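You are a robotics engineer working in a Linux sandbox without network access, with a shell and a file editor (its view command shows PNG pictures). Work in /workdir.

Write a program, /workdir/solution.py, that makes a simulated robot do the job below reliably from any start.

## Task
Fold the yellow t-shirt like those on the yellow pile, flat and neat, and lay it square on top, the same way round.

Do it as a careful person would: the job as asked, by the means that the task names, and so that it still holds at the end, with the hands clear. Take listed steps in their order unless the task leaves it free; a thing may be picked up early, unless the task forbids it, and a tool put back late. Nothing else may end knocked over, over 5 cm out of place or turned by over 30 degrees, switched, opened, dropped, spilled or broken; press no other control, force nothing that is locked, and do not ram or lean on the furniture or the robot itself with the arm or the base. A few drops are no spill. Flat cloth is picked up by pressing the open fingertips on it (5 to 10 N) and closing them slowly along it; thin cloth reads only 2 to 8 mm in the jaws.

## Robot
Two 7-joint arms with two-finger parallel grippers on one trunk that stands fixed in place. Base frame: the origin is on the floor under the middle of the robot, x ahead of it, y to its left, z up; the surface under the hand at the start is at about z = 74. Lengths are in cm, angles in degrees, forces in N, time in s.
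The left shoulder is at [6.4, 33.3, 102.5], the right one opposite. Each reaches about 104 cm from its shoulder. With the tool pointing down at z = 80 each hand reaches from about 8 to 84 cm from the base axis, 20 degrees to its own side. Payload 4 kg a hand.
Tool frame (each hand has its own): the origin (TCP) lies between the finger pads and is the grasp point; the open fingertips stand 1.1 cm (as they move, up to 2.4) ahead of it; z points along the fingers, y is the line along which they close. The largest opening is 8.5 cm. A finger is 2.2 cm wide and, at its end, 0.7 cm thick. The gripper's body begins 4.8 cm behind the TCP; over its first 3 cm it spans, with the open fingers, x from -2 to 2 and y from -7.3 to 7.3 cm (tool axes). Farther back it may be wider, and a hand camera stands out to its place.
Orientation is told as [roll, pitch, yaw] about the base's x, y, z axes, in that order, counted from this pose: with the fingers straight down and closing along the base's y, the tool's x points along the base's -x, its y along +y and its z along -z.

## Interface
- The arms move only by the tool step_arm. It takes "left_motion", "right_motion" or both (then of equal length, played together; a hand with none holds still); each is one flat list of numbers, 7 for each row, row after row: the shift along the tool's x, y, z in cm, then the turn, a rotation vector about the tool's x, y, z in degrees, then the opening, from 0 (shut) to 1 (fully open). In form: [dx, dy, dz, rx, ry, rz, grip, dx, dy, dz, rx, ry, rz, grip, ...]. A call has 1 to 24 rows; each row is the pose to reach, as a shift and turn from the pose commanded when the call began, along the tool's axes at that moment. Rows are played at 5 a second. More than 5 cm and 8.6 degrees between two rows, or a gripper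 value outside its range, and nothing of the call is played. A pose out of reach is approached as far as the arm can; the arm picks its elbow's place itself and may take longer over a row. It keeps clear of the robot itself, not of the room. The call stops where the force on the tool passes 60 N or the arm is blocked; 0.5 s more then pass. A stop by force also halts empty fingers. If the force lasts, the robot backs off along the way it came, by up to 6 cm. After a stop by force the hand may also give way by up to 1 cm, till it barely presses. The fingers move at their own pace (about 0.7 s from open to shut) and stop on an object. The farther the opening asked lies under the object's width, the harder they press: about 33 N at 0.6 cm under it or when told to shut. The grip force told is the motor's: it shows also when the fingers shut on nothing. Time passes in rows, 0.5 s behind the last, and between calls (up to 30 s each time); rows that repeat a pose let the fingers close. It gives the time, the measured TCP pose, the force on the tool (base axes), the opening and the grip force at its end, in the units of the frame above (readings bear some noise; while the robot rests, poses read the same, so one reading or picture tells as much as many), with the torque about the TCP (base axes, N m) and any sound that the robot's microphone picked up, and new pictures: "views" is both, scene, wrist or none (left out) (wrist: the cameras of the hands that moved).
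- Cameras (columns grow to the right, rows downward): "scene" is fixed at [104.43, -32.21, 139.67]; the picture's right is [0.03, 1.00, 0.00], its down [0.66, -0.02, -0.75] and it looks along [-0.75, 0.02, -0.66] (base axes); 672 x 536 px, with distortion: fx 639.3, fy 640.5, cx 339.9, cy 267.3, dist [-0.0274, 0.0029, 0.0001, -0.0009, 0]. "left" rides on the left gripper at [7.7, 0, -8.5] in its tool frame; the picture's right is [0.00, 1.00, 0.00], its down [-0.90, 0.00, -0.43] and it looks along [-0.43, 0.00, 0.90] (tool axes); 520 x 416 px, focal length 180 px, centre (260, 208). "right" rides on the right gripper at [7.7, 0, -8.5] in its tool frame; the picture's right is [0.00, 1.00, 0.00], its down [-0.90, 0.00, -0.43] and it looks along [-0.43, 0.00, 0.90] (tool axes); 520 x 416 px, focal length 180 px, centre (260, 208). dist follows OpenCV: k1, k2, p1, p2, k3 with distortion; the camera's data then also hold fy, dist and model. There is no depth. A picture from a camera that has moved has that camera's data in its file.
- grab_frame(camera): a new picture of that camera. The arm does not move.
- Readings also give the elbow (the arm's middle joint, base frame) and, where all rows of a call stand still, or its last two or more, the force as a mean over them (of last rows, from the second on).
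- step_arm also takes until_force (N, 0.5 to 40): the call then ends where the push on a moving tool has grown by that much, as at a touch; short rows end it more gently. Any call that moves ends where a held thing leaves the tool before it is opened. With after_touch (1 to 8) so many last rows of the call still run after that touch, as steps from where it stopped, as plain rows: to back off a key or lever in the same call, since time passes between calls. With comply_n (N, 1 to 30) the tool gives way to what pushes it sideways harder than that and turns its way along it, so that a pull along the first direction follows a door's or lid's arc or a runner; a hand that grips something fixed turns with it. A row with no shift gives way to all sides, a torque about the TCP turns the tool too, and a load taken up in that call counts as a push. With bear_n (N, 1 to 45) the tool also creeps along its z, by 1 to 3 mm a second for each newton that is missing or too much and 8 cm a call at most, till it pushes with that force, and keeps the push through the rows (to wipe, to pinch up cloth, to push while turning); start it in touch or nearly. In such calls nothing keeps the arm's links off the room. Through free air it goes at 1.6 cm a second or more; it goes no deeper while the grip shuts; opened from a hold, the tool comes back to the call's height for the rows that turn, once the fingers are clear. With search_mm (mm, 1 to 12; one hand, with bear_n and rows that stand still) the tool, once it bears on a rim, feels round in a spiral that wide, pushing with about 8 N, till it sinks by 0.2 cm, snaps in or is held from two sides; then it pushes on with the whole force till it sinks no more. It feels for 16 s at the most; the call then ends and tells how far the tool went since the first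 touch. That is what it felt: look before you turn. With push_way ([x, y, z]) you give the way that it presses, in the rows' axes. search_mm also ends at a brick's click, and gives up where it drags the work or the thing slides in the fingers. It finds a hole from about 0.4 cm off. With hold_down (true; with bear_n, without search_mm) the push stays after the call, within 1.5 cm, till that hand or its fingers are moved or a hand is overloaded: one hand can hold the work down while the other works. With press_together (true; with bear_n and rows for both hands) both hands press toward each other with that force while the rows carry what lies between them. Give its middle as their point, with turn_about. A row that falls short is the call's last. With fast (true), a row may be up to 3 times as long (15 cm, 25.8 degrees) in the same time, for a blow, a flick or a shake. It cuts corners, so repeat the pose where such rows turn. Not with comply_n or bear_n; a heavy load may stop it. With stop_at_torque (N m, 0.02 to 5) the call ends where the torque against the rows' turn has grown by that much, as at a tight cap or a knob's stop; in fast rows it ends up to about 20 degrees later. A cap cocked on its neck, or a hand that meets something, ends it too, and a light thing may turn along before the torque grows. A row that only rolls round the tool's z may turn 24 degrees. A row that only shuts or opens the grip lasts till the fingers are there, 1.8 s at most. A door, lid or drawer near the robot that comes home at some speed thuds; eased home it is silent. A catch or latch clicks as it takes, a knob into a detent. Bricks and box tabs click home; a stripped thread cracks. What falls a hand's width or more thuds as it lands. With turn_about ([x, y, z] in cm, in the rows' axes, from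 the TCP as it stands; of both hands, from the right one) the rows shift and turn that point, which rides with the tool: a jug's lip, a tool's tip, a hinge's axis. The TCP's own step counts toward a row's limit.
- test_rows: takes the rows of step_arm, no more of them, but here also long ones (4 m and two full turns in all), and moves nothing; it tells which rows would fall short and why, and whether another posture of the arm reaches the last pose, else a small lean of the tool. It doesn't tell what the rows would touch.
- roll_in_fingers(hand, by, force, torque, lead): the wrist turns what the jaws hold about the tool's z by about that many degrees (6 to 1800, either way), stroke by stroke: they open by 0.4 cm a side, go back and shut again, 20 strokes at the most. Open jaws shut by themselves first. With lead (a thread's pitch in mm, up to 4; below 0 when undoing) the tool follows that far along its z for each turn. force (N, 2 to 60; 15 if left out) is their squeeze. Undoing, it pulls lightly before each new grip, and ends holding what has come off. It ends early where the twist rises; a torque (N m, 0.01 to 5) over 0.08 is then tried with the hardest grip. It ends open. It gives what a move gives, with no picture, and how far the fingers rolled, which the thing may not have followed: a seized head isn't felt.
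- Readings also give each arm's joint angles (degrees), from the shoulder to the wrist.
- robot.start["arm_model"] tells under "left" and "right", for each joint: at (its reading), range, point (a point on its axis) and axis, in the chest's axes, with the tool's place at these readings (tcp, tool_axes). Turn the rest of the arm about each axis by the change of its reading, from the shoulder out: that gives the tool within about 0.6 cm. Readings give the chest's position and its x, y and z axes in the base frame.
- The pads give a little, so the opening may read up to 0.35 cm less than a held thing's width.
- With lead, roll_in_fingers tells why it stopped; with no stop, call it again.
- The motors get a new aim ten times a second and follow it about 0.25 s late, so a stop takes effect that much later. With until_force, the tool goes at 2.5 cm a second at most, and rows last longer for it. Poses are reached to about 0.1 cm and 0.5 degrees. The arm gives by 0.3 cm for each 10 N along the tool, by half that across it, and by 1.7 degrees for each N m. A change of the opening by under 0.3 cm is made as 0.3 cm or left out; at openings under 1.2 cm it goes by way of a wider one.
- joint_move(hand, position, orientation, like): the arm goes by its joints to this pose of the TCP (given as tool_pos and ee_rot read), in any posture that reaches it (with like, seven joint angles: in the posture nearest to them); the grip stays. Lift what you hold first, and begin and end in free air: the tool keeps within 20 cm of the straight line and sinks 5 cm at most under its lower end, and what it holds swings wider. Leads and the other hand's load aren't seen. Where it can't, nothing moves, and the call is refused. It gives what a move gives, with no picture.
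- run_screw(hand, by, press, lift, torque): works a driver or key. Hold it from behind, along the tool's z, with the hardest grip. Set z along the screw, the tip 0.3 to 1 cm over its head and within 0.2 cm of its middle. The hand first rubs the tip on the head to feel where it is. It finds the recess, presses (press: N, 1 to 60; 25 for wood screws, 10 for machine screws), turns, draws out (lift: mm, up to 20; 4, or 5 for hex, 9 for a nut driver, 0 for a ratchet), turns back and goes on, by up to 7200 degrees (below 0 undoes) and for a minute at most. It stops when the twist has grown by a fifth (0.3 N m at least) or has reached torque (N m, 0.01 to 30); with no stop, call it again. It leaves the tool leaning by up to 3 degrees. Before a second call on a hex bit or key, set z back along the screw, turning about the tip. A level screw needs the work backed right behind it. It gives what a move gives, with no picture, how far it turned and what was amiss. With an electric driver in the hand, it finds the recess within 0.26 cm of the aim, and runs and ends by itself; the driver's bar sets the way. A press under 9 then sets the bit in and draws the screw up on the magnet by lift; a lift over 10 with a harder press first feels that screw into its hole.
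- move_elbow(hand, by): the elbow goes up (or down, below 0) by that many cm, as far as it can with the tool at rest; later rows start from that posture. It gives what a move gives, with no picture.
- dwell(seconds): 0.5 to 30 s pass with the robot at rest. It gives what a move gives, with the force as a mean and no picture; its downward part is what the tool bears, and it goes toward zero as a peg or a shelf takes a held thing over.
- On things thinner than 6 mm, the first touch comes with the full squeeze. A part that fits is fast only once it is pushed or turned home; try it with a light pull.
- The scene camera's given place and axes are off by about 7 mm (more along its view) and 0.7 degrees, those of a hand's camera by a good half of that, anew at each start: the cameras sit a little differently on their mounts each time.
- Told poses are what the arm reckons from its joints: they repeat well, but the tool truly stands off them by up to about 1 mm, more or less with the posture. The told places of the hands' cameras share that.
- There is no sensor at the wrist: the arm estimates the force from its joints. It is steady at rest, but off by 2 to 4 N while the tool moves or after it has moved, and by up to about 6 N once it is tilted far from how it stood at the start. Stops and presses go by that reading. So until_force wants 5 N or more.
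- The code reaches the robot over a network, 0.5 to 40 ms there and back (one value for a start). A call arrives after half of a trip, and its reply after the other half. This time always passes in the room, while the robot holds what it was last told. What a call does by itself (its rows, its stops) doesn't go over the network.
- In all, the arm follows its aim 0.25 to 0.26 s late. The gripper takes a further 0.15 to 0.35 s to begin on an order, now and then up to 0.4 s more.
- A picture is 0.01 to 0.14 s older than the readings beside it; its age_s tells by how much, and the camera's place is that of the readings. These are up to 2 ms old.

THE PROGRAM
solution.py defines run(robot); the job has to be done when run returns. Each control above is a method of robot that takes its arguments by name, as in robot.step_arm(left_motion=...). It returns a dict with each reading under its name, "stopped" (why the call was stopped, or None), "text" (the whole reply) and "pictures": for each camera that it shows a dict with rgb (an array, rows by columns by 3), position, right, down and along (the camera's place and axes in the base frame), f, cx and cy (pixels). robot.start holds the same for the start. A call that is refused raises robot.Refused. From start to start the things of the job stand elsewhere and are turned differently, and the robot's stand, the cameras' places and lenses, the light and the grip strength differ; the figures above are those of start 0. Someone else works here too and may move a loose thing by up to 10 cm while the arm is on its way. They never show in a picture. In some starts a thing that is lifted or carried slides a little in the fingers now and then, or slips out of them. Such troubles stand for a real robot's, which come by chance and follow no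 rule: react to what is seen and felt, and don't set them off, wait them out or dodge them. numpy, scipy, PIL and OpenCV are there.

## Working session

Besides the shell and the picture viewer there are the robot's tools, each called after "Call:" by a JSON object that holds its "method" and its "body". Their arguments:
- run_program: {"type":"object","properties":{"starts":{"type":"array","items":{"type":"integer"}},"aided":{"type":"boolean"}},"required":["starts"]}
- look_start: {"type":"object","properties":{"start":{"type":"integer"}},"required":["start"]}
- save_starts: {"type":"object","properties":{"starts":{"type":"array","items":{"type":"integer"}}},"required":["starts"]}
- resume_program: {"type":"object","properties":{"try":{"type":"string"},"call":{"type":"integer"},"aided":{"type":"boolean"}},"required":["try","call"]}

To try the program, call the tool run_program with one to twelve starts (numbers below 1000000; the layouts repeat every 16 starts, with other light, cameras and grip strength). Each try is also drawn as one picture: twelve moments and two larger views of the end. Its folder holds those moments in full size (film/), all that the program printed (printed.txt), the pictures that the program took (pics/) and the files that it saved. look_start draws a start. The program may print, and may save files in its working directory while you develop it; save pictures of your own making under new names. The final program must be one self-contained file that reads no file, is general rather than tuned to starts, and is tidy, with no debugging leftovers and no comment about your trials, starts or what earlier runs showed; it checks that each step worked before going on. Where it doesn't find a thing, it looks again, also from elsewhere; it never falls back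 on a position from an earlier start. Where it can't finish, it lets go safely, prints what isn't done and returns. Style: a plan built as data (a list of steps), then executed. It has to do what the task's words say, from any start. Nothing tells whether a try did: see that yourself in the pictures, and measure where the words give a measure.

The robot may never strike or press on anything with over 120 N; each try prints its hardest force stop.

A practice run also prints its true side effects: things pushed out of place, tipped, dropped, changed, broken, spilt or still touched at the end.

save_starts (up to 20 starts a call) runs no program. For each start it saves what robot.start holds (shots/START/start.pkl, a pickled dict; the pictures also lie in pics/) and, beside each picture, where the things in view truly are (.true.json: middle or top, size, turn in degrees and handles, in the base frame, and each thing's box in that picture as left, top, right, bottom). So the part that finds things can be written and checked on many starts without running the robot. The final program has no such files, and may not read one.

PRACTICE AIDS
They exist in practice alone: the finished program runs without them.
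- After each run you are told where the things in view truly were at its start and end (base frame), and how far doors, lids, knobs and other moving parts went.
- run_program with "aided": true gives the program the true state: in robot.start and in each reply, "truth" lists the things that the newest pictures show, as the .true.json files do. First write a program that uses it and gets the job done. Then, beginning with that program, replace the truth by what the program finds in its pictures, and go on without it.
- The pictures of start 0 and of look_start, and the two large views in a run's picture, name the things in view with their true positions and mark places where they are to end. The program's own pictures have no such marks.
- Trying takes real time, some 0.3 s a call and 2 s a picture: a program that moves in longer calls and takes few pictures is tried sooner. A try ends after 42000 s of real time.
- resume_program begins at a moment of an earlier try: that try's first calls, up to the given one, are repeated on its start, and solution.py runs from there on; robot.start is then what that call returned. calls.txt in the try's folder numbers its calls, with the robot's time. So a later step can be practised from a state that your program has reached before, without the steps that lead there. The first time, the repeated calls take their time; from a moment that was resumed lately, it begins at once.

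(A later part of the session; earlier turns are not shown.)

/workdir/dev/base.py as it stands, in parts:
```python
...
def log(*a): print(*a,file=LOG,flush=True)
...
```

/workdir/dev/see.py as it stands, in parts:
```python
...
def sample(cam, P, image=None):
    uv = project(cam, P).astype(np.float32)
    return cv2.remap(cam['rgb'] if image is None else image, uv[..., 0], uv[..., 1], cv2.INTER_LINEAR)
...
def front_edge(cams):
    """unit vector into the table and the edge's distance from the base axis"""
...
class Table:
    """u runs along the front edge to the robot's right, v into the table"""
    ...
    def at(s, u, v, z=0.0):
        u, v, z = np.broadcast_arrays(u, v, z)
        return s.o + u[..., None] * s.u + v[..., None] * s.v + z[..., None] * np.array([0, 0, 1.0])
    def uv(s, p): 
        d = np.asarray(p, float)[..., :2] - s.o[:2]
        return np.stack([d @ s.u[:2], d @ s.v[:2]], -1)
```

```bash
cd /workdir; ls runs/004_start1; cat runs/004_start1/log.txt | cut -c1-170; for s in 2 3 4 7 8 9 10 11 12 13 14; do grep -E "^start|pinch |drop|STOP" runs/004_start$s/log.txt | grep -v "changed by as much" | cut -c1-130 | awk '/drop/{printf "%s ", $0; next}{print}'; done
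```

```text
calls.txt
film
film.png
log.txt
pics
printed.txt
solution.py
start 1 w 5.0 rows 2 h ang 180 uL,uR -31.394853332390372 36.45488242664119
[1] survey t=4.1 (+4.1s, real 21s) 
    l: [65.27, -3.94, 101.56] [1.9, 84.7, 78.3] F[2.2, -0.9, -2.0] w8.53 q[0, 69, -18, 49, -67, 87, 115] 
    r: [52.21, -40.21, 110.12] [-0.2, 12.1, 171.3] F[-2.6, -2.2, -0.8] w8.53 q[-34, 15, -33, 83, 10, 73, -8]
STOP stopped in row 8 (right hand): the force on the tool changed by as much as was asked; the commanded pose now l
   pinch right at [15.9 25.7] lean 0 touch dz 0.69 F 3.2 -> 8.2 width 0.47 gf 39.1
[6] pinched t=9.6 (+5.5s, real 370s) 
    r: [62.75, -43.49, 76.85] [0.2, 0.3, 169.8] F[1.0, -0.7, 8.2] w0.47 q[-22, 55, -22, 77, 23, 52, -16]
[7] lifted t=11.8 (+2.2s, real 136s) 
    r: [57.31, -38.17, 137.65] [-0.5, 64.4, 173.8] F[1.0, -0.4, -0.2] w0.43 q[-42, -10, -26, 86, -18, 40, 14]
   drop 33.6
   truth [[57.5, -43.0, 123.1], [58.6, -35.5, 106.9], [62.0, -41.2, 102.9], [56.8, -43.7, 126.4]] neck [65.2, -36.1, 117.2] open 0.12 top 139.4
[9] shaken t=19.3 (+7.5s, real 393s) 
    r: [57.32, -38.05, 137.64] [-0.2, 64.7, 174.1] F[-0.3, -0.1, 0.1] w0.43 q[-39, -10, -24, 86, -16, 39, 13]
   drop 34.0
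   truth [[59.0, -41.7, 122.4], [61.5, -32.6, 107.0], [65.6, -37.2, 103.0], [56.9, -42.0, 126.1]] neck [65.6, -34.4, 117.5] open 0.12 top 139.4
[11] laid t=25.1 (+5.8s, real 293s) 
    l: [71.12, -1.09, 99.44] [0.2, 18.0, 152.3] F[0.9, 0.9, -0.2] w8.53 q[38, 52, 33, 41, -29, 74, 12] 
    r: [53.12, -35.17, 83.97] [0.0, 29.9, 177.7] F[-0.5, 3.8, -1.1] w0.43 q[12, 28, 19, 130, 53, -12, -54]
   truth [[59.7, -30.9, 74.1], [68.1, -12.5, 74.2], [78.4, -14.2, 74.1], [59.0, -33.4, 74.1]] neck [68.3, -18.9, 77.4] open 0.31 top 84.8
STOP stopped in row 6 (left hand): the force on the tool changed by as much as was asked; the commanded pose now li
   pinch left at [-15.7  17.9] lean 32 touch dz 0.15 F 0.1 -> 5.1 width 0.37 gf 39.1
[17] swapped t=32.5 (+7.4s, real 355s) 
    l: [78.71, -15.34, 76.71] [-0.1, 31.9, 146.4] F[0.0, -0.9, 5.1] w0.37 q[40, 77, 29, 31, -36, 44, 12] 
    r: [53.09, -35.16, 83.93] [0.0, 29.9, 177.9] F[-0.4, 0.9, -0.2] w5.12 q[12, 28, 19, 130, 53, -12, -54]
[18] lifted t=38.6 (+6.1s, real 224s) 
    l: [64.88, -22.83, 137.32] [-0.2, 67.7, 136.1] F[-0.3, 0.5, -2.8] w0.37 q[54, 34, 33, 36, -32, 46, 12] 
    r: [48.68, -53.37, 103.0] [-0.4, 80.1, -123.2] F[0.2, -0.3, -1.0] w8.53 q[-91, 101, -114, 87, 32, 72, 62]
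   drop 50.400000000000006
   truth [[68.7, -23.6, 88.7], [60.3, -28.9, 104.9], [66.7, -22.7, 134.7], [56.5, -22.9, 90.5]] neck [67.3, -15.9, 112.4] open 0.11 top 137.7
[20] shaken t=42.3 (+3.7s, real 137s) 
    l: [64.68, -22.82, 137.66] [-0.2, 67.8, 136.1] F[1.9, 0.4, -3.0] w0.37 q[54, 34, 31, 36, -30, 46, 11]
   drop 48.800000000000004
   truth [[71.0, -22.1, 88.9], [63.7, -29.3, 104.5], [66.5, -22.7, 135.0], [61.5, -23.6, 89.8]] neck [67.7, -16.2, 112.6] open 0.1 top 138.0
[22] laid t=47.1 (+4.8s, real 178s) 
    l: [76.72, -10.82, 98.65] [-0.3, 40.2, 148.0] F[0.3, 0.8, -1.1] w0.37 q[42, 52, 28, 53, -33, 40, 18] 
    r: [40.6, -38.25, 100.09] [0.0, 12.1, 171.6] F[0.0, -0.9, 1.3] w8.53 q[-83, 17, -89, 115, 25, 55, -25]
   truth [[58.2, -35.0, 74.2], [62.3, -28.6, 77.0], [77.4, -9.7, 95.8], [48.2, -31.2, 75.0]] neck [66.5, -13.7, 75.7] open 0.3 top 98.4
STOP stopped in row 6 (right hand): the force on the tool changed by as much as was asked; the commanded pose now l
   pinch right at [16.1  8.2] lean 0 touch dz 0.19 F 5.7 -> 14.1 width 0.37 gf 39.0
[27] both t=52.6 (+5.5s, real 206s) 
    l: [76.67, -10.8, 98.64] [-0.2, 40.2, 148.0] F[1.9, 1.1, 0.6] w0.37 q[43, 52, 29, 53, -35, 41, 18] 
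    r: [50.12, -31.21, 76.57] [0.0, 0.8, -177.8] F[-2.1, 0.6, 14.1] w0.37 q[-29, 53, -49, 107, 56, 47, -48]
[28] spread t=55.1 (+2.5s, real 116s) 
    l: [85.0, -3.5, 115.95] [0.2, 51.9, 155.1] F[0.7, 0.5, 0.3] w0.37 q[33, 50, 32, 34, -34, 50, 12] 
    r: [54.75, -34.96, 115.28] [0.4, 49.0, 178.1] F[1.2, 1.6, -1.0] w0.37 q[-101, 16, -114, 111, 44, 32, -38]
   truth [[63.3, -34.3, 85.7], [80.3, -10.6, 84.4], [86.1, -2.6, 113.1], [54.3, -34.8, 112.9]] neck [69.8, -19.6, 104.2] open 0.19 top 116.8
   truth [[61.1, -32.9, 86.3], [79.7, -10.8, 84.7], [86.1, -2.5, 113.1], [54.1, -34.9, 113.7]] neck [69.4, -19.6, 104.9] open 0.16 top 117.6
[35] down t=67.5 (+12.4s, real 472s) 
    l: [76.29, 4.89, 79.06] [0.1, 30.2, 158.4] F[2.5, 1.5, 0.3] w5.12 q[32, 58, 20, 72, -38, 26, 27] 
    r: [46.1, -26.63, 78.98] [0.1, 22.2, -170.8] F[-1.5, -2.2, 1.3] w5.15 q[-36, 60, -72, 134, 105, 57, -95]
   truth [[68.6, -39.3, 74.3], [83.2, -16.5, 74.2], [76.6, 6.4, 71.4], [44.9, -26.3, 70.4]] neck [62.7, -12.0, 74.2] open 0.65 top 76.1
[38] end t=69.8 (+2.3s, real 41s) 
    l: [69.49, -8.19, 102.96] [-0.4, 25.8, 146.6] F[1.0, 0.6, -1.5] w8.53 q[44, 48, 32, 44, -28, 66, 12] 
    r: [54.64, -36.53, 110.09] [-0.2, 11.9, 176.0] F[-0.3, -0.2, -0.5] w8.49 q[-48, 45, -97, 78, 54, 94, -41]
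start 2 w 3.5 rows 5 v2 ang 90 uL,uR -26.54778839610548 33.794055670321534
   pinch right at [12.   6.8] lean 0 touch dz 0.53 F 3.3 -> 6.2 width 0.34 gf 42.9
   drop 40.800000000000004    drop 40.800000000000004    pinch left at [-7.7 17.4] lean 27 touch dz 0.52 F 1.2 -> 4.2 width 0.0 gf 35.3
   drop 64.4    drop 64.4    pinch right at [25.6 12. ] lean 0 touch dz 0.36 F 2.9 -> 8.7 width 0.8 gf 5.1
start 3 w 5.0 rows 5 v ang 135 uL,uR -24.763038528398546 30.715800716483493
   pinch right at [22.2 20.9] lean 0 touch dz 0.39 F 3.6 -> 11.6 width 0.48 gf 39.2
   drop 52.800000000000004    drop 52.800000000000004 STOP stopped in row 6 (left hand): the force on the tool passed its limit at 265 N (the readings are from after the
   pinch left at [24.3 17.7] lean 37 touch dz 0.08 F 1.7 -> 6.5 width 0.0 gf 27.6
   drop 31.6    drop 27.200000000000003 STOP stopped in row 2 (right hand): the force on the tool passed its limit at 64 N (the readings are from after the
   pinch right at [41.4 25.2] lean 0 touch dz 5.21 F 10.8 -> 25.8 width 0.48 gf 8.2
STOP stopped in row 3 (right hand): the held thing left the tool; the commanded pose is now the measured one
start 4 w 3.5 rows 2 h ang 0 uL,uR -23.29341167438328 41.39628023112534
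   pinch right at [ 2.8 24.6] lean 0 touch dz 0.34 F 3.6 -> 6.8 width 0.36 gf 19.5
   drop 50.800000000000004    drop 50.800000000000004    pinch left at [-2.6 14.4] lean 32 touch dz 0.30 F 1.5 -> 4.1 width 0.29 gf 19.4
   drop 50.800000000000004    drop 49.6    pinch right at [24.4 10.2] lean 0 touch dz 0.28 F 2.3 -> 8.6 width 0.47 gf 2.9
start 7 w 5.0 rows 5 h ang 270 uL,uR -27.92109975146083 33.98442854130163
   pinch right at [18.4 29.4] lean 0 touch dz 0.36 F 2.1 -> 9.0 width 0.53 gf 19.2
   drop 52.800000000000004    drop 43.2    pinch left at [-13.6  11.5] lean 30 touch dz 0.53 F 4.7 -> 9.3 width 0.42 gf 14.9
   drop 50.0    drop 47.6    pinch right at [16.5 16. ] lean 0 touch dz 0.90 F 3.8 -> 9.7 width 0.8 gf 18.1
start 8 w 3.5 rows 2 v2 ang 180 uL,uR -26.043994639832043 43.388273919192
   pinch right at [22.7 16.1] lean 8 touch dz 0.64 F 1.3 -> 7.3 width 0.69 gf 6.0
   drop 36.800000000000004    drop 37.2    pinch left at [-10.   18.5] lean 0 touch dz 0.26 F 1.7 -> 6.1 width 0.28 gf 34.8
   drop 51.2    drop 47.6    pinch right at [19.1 13.2] lean 8 touch dz 0.90 F 2.2 -> 7.5 width 0.6 gf 24.7
start 9 w 5.0 rows 2 v ang 45 uL,uR -24.432254800471373 49.040691899175606
   pinch right at [ 2.9 25.6] lean 0 touch dz 0.46 F 1.6 -> 11.0 width 0.81 gf 4.9
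   drop 48.400000000000006    drop 48.400000000000006    pinch left at [-2.6 13.7] lean 30 touch dz 0.37 F 2.4 -> 6.9 width 0.33 gf 34.9
   drop 54.800000000000004    drop 51.6    pinch right at [22.7 10. ] lean 0 touch dz 0.24 F 2.6 -> 13.1 width 0.33 gf 17.2
start 10 w 3.5 rows 5 h ang 0 uL,uR 0.09933432283419563 66.54638306980317
   pinch right at [26.1 11.4] lean 0 touch dz 0.25 F 0.8 -> 6.1 width 0.39 gf 7.2
   drop 51.2    drop 51.6    pinch left at [17.9 16.3] lean 0 touch dz 0.32 F 1.8 -> 6.9 width 0.35 gf 20.9
   drop 48.0    drop 57.6    pinch right at [32.1 19.3] lean 1 touch dz 0.53 F 1.9 -> 5.6 width 0.43 gf 22.7
start 11 w 5.0 rows 5 v2 ang 315 uL,uR -35.27646227784825 30.94619892611067
   pinch right at [-5.2 21.1] lean 0 touch dz 0.42 F 2.2 -> 7.2 width 0.56 gf 16.3
   drop 39.6    drop 40.800000000000004    pinch left at [-12.7   9.4] lean 16 touch dz 0.33 F 2.9 -> 7.6 width 0.43 gf 25.6
   drop 48.0    drop 46.0    pinch right at [ 9.6 23.5] lean 0 touch dz 0.62 F 1.7 -> 8.9 width 0.69 gf 13.3
start 12 w 3.5 rows 2 v ang 0 uL,uR -27.112025754833518 31.49010071008737
   pinch right at [ 0.3 14.3] lean 0 touch dz 0.29 F 2.1 -> 4.6 width 0.33 gf 43.0
   drop 54.0    drop 54.0    pinch left at [-3.3 17.8] lean 38 touch dz 0.32 F -0.5 -> 2.4 width 0.15 gf 43.4
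   drop 52.0    drop 52.800000000000004    pinch right at [20.1  4.7] lean 0 touch dz 0.24 F 3.4 -> 11.2 width 0.4 gf 8.7
start 13 w 5.0 rows 2 h ang 150 uL,uR -28.5870895486448 31.91516334683335
   pinch right at [13.7 18.2] lean 0 touch dz 1.10 F 4.4 -> 8.9 width 0.72 gf 23.2
   drop 51.2    drop 22.8    pinch left at [-4.8 17.9] lean 29 touch dz 0.79 F 2.5 -> 5.9 width 0.0 gf 34.5
   drop 64.4    drop 64.4    pinch right at [19.4 14.3] lean 0 touch dz 0.50 F 5.6 -> 15.4 width 0.72 gf 38.6
start 14 w 3.5 rows 5 v2 ang 20 uL,uR -17.847190634559983 43.58254742160659
   pinch right at [ 8.7 23.8] lean 0 touch dz 0.16 F 1.2 -> 5.8 width 0.59 gf 3.7
   drop 50.400000000000006    drop 50.800000000000004    pinch left at [ 7.7 12.9] lean 29 touch dz 0.27 F 0.7 -> 3.5 width 0.48 gf 4.3
   drop 49.2    drop 47.6    pinch right at [29.6 12.3] lean 0 touch dz 0.62 F 3.1 -> 5.2 width 0.0 gf 21.7
```

```bash
cd /workdir
ls runs/004_start1/pics | grep png | tr '\n' ' '; paste <(cut -d' ' -f1,2,4 runs/004_start1/calls.txt) <(cut -d' ' -f2 runs/004_start12/calls.txt) <(cut -d' ' -f2 runs/004_start2/calls.txt) | grep step | tr '\n' ';'; cat > dev/sheet.py <<'E'
import sys,glob,cv2,numpy as np,os
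def sheet(files,cols,w,out='/workdir/pics/v.png',crop=None):
    T=[]
    for f in files:
        im=cv2.imread(f)
        if crop and 'scene' not in f: im=im[crop[0]:crop[1],crop[2]:crop[3]]
        hh=int(w*((crop[1]-crop[0])/(crop[3]-crop[2]) if crop else .8))
        im=cv2.resize(im,(w,hh),interpolation=cv2.INTER_AREA)
        cv2.putText(im,f.split('start')[1].split('/')[0]+':'+os.path.basename(f)[:5],(2,12),0,.45,(0,0,255),1); T.append(im)
    while len(T)%cols: T.append(T[0]*0)
    cv2.imwrite(out,np.vstack([np.hstack(T[i:i+cols]) for i in range(0,len(T),cols)]))
def pics(run): return sorted(glob.glob(f'/workdir/runs/{run}/pics/*.png'))
E
python3 - <<'E'
import sys; sys.path.insert(0,'dev')
from sheet import *
sheet([pics(f'004_start{s}')[-2] for s in (1,2,3,4,7,8,9,10,11,12,13,14)],4,380,crop=(0,330,40,480))
E
```

```text
000_left.png 000_right.png 000_scene.png 002_right.png 003_left.png 010_left.png 013_left.png 016_left.png 021_left.png 025_right.png 027_right.png 030_right.png 035_right.png 037_scene.png 038_left.png 039_right.png 041_scene.png 046_right.png 047_left.png 1 4.1 step_arm	3.1	3.6;4 5.7 step_arm	5.0	5.2;5 7.7 step_arm	7.2	7.2;6 9.6 step_arm	8.8	9.8;7 11.8 step_arm	13.0	13.0;9 19.3 step_arm	17.1	30.8;11 25.1 step_arm	22.1	36.1;13 26.7 step_arm	24.5	37.5;14 28.4 step_arm	26.3	39.2;15 30.4 step_arm	27.4	40.9;17 32.5 step_arm	29.4	42.2;18 38.6 step_arm	33.6	45.9;20 42.3 step_arm	39.7	53.6;22 47.1 step_arm	45.8	58.4;24 49.4 step_arm	47.5	62.0;25 51.0 step_arm	49.1	63.5;26 52.6 step_arm	50.7	71.0;28 55.1 step_arm	53.9	75.2;32 59.8 step_arm	57.5	78.5;34 65.2 step_arm	62.9	85.7;35 67.5 step_arm	65.3	87.0;36 69.8 step_arm	67.5	89.2;
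```

View /workdir/pics/v.png

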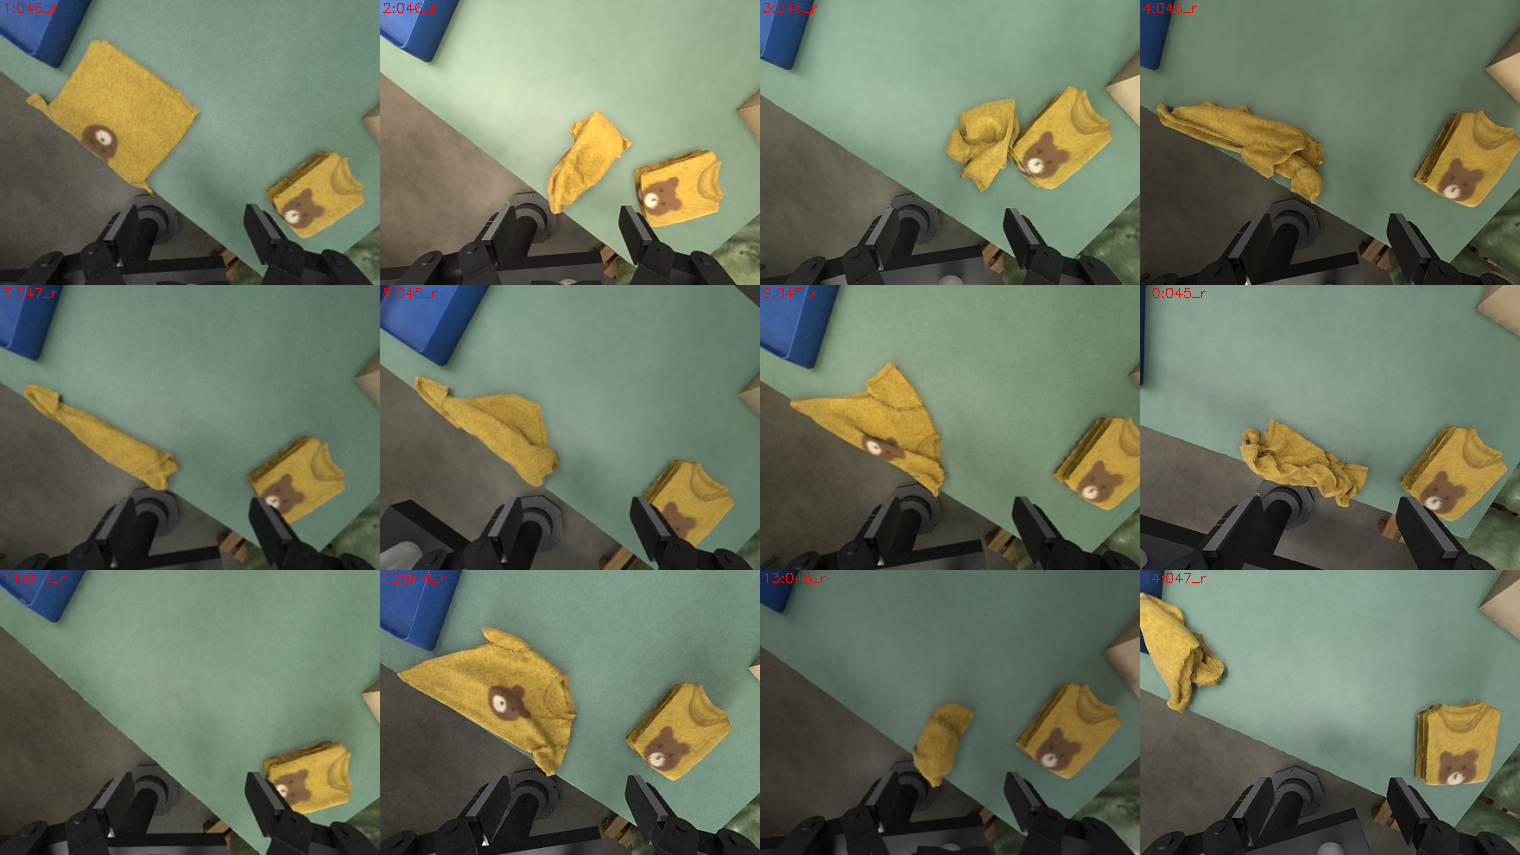

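```bash
cd /workdir; python3 - <<'E'
import sys,json; sys.path.insert(0,'dev')
from sheet import *
rows=[]
for j in (5,6,9,10):
    r=[]
    for s in (1,2,3,4,7,8,9,10,11,12,13,14):
        f=pics(f'004_start{s}')[j]; im=cv2.imread(f)
        a=cv2.resize(im[0:330,195:325],(130,330)); cv2.putText(a,f'{s}:{j}',(2,12),0,.45,(0,0,255),1); r.append(a)
    rows.append(np.hstack(r))
cv2.imwrite('pics/v.png',np.vstack(rows))
sheet([pics(f'004_start{s}')[j] for j in (7,11) for s in (1,2,3,4,7,8,9,10,11,12,13,14)],6,260,out='pics/v2.png',crop=(0,300,90,430))
E
```

```text
(no output)
```

View /workdir/pics/v.png

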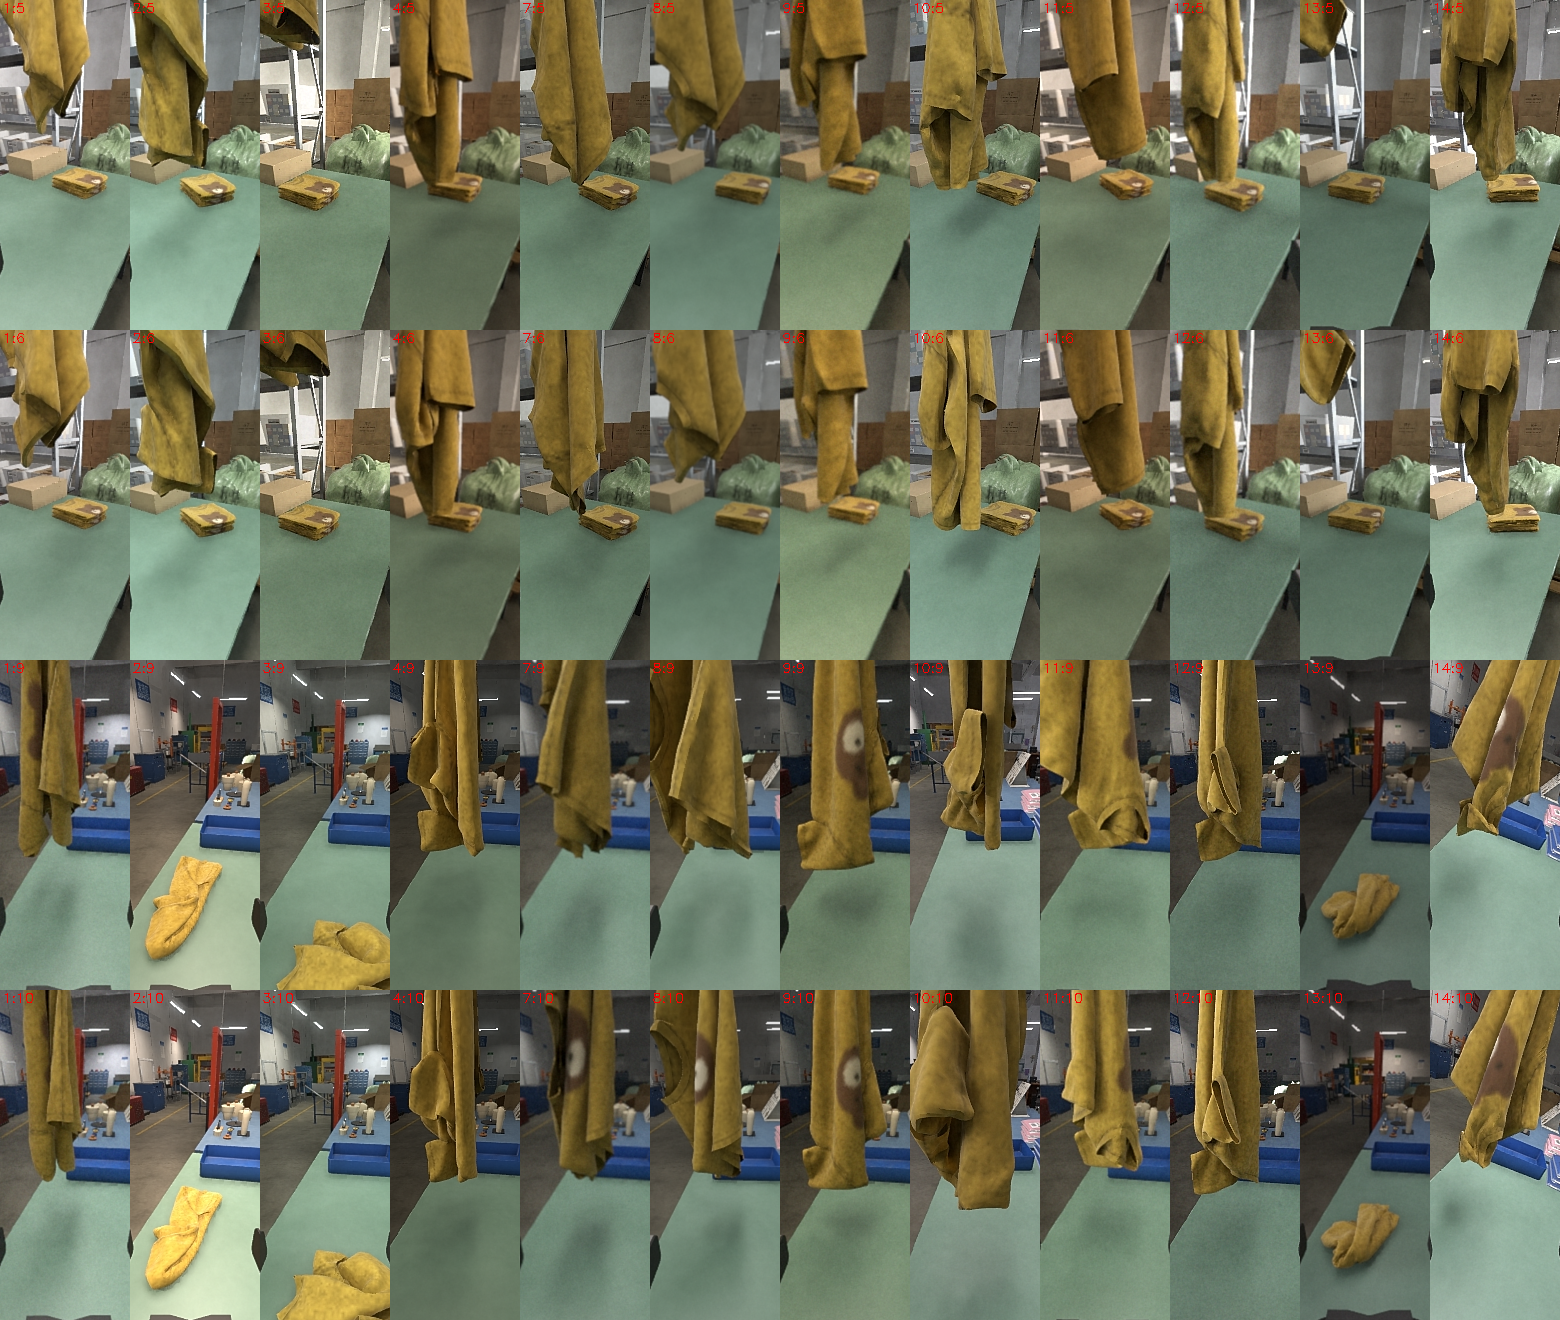

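View /workdir/pics/v2.png

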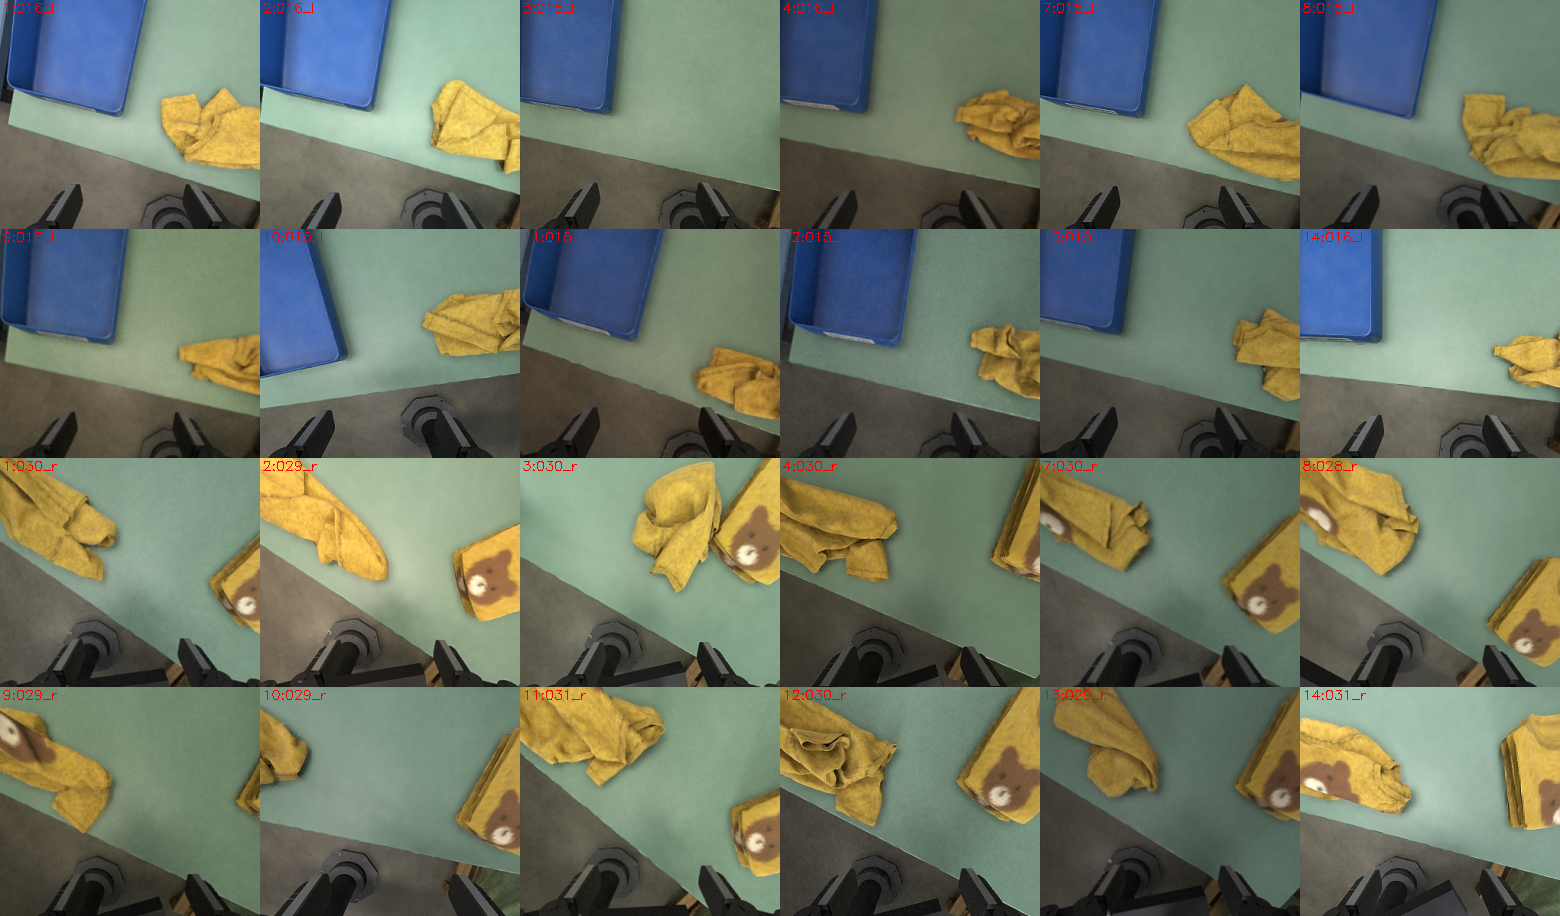

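```bash
cd /workdir; cat > dev/ortho.py <<'E'
import json,glob,os,sys
os.makedirs('/tmp/mr',exist_ok=True); _c=os.getcwd(); os.chdir('/tmp/mr')
exec(open('/workdir/dev/base.py').read()); exec(open('/workdir/dev/see.py').read()); os.chdir(_c)
def loadcam(f):
    c=json.load(open(f[:-4]+'.json')); c={k:(np.array(v) if isinstance(v,list) else v) for k,v in c.items()}
    c['rgb']=cv2.imread(f)[...,::-1].copy(); return c
def table_of(run): return Table(*front_edge([loadcam(f'/workdir/runs/{run}/pics/000_{c}.png') for c in('left','right','scene')]))
def ortho(cam,T,u0,u1,v0,v1,z=.4,S=8,grid=10):
    U,V=np.meshgrid(np.arange(u0,u1,1/S),np.arange(v1,v0,-1/S)); im=sample(cam,T.at(U,V,z))[...,::-1].copy()
    for u in range(int(np.ceil(u0/grid))*grid,int(u1),grid):
        for v in range(int(np.ceil(v0/grid))*grid,int(v1),grid): cv2.circle(im,(int((u-u0)*S),int((v1-v)*S)),1,(0,0,255),-1)
        cv2.putText(im,str(u),(int((u-u0)*S),10),0,.35,(0,0,255),1)
    for v in range(int(np.ceil(v0/grid))*grid,int(v1),grid): cv2.putText(im,str(v),(0,int((v1-v)*S)),0,.35,(0,0,255),1)
    return im
def pics(run): return sorted(glob.glob(f'/workdir/runs/{run}/pics/*.png'))
E
python3 - <<'E'
exec(open('dev/ortho.py').read())
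o=[]
for s in (1,9,12):
    r=f'004_start{s}'; T=table_of(r); o.append(ortho(loadcam(pics(r)[-2]),T,-30,32,-6,42))
    if s==1: print(T.uv(np.array([[68.6, -39.3, 74.3], [83.2, -16.5, 74.2], [76.6, 6.4, 71.4], [44.9, -26.3, 70.4],[62.7, -12.0, 74.2]])))
    if s==12: print(T.uv(np.array([[78.3, -2.5, 74.5], [70.0, -21.7, 74.2], [42.6, -34.0, 74.0], [80.0, -27.3, 74.1],[64.0, -44.3, 74.2]])))
r='004_start14'; T=table_of(r); a=ortho(loadcam(pics(r)[0+1]),T,42,78,10,42,6.2,12,5)
b=cv2.resize(cv2.imread('runs/004_start9/pics/000_scene.png')[140:260,30:220],(608,384),interpolation=cv2.INTER_CUBIC)
c=cv2.resize(cv2.imread('start0/pics/000_scene.png')[240:420,60:270],(448,384),interpolation=cv2.INTER_CUBIC)
cv2.imwrite('pics/v.png',np.vstack([np.hstack(o),np.hstack([a,b,c])]))
E
grep -B8 -A6 265 runs/004_start3/log.txt | cut -c1-200
```

```text
[[  8.73351923  27.11745513]
 [-17.80944043  21.78160537]
 [-29.69757661   1.12628601]
 [ 15.8455052    1.03854305]
 [ -6.80597294   3.9091768 ]]
[[-24.81034297   3.82758732]
 [ -5.26568484  11.27985802]
 [ 22.66428767   0.23600743]
 [ -8.23229855  22.35050403]
 [ 15.10948184  22.75211075]]
[9] shaken t=16.7 (+4.7s, real 332s) 
    r: [53.08, -43.23, 137.34] [0.4, 64.3, 167.8] F[-1.4, 1.9, -1.5] w0.44 q[-46, -15, -21, 90, -21, 42, 17]
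   drop 52.800000000000004
   truth [[58.2, -45.0, 125.6], [56.3, -42.0, 123.5], [57.5, -45.6, 116.4], [60.5, -49.4, 118.8]] neck [56.7, -36.1, 119.2] open 0.13 top 141.0
[11] laid t=21.7 (+5.0s, real 327s) 
    l: [66.93, -5.78, 99.53] [0.0, 18.1, 147.2] F[-0.5, 1.3, 1.7] w8.51 q[43, 49, 32, 46, -27, 72, 12] 
    r: [48.37, -40.51, 102.77] [0.0, 30.2, 170.4] F[-1.2, 1.9, -1.9] w0.44 q[-57, 1, -47, 118, 1, 31, 0]
   truth [[51.0, -42.2, 88.6], [48.4, -40.3, 87.1], [48.9, -43.9, 79.5], [54.5, -46.8, 80.8]] neck [46.2, -35.2, 82.7] open 0.12 top 105.8
STOP stopped in row 6 (left hand): the force on the tool passed its limit at 265 N (the readings are from after the
STOP stopped in row 3 (left hand): the force on the tool changed by as much as was asked; the commanded pose now li
   pinch left at [24.3 17.7] lean 37 touch dz 0.08 F 1.7 -> 6.5 width 0.0 gf 27.6
[17] swapped t=28.3 (+6.6s, real 388s) 
    l: [50.95, -43.85, 76.61] [0.7, 37.0, 120.4] F[1.7, 3.1, 6.4] w0.0 q[64, 77, 21, 34, -30, 35, 13] 
    r: [48.49, -40.21, 103.01] [1.0, 30.3, 170.9] F[-2.0, -0.3, -0.6] w5.13 q[-56, 1, -47, 117, 4, 32, -3]
[18] lifted t=33.1 (+4.8s, real 117s) 
```

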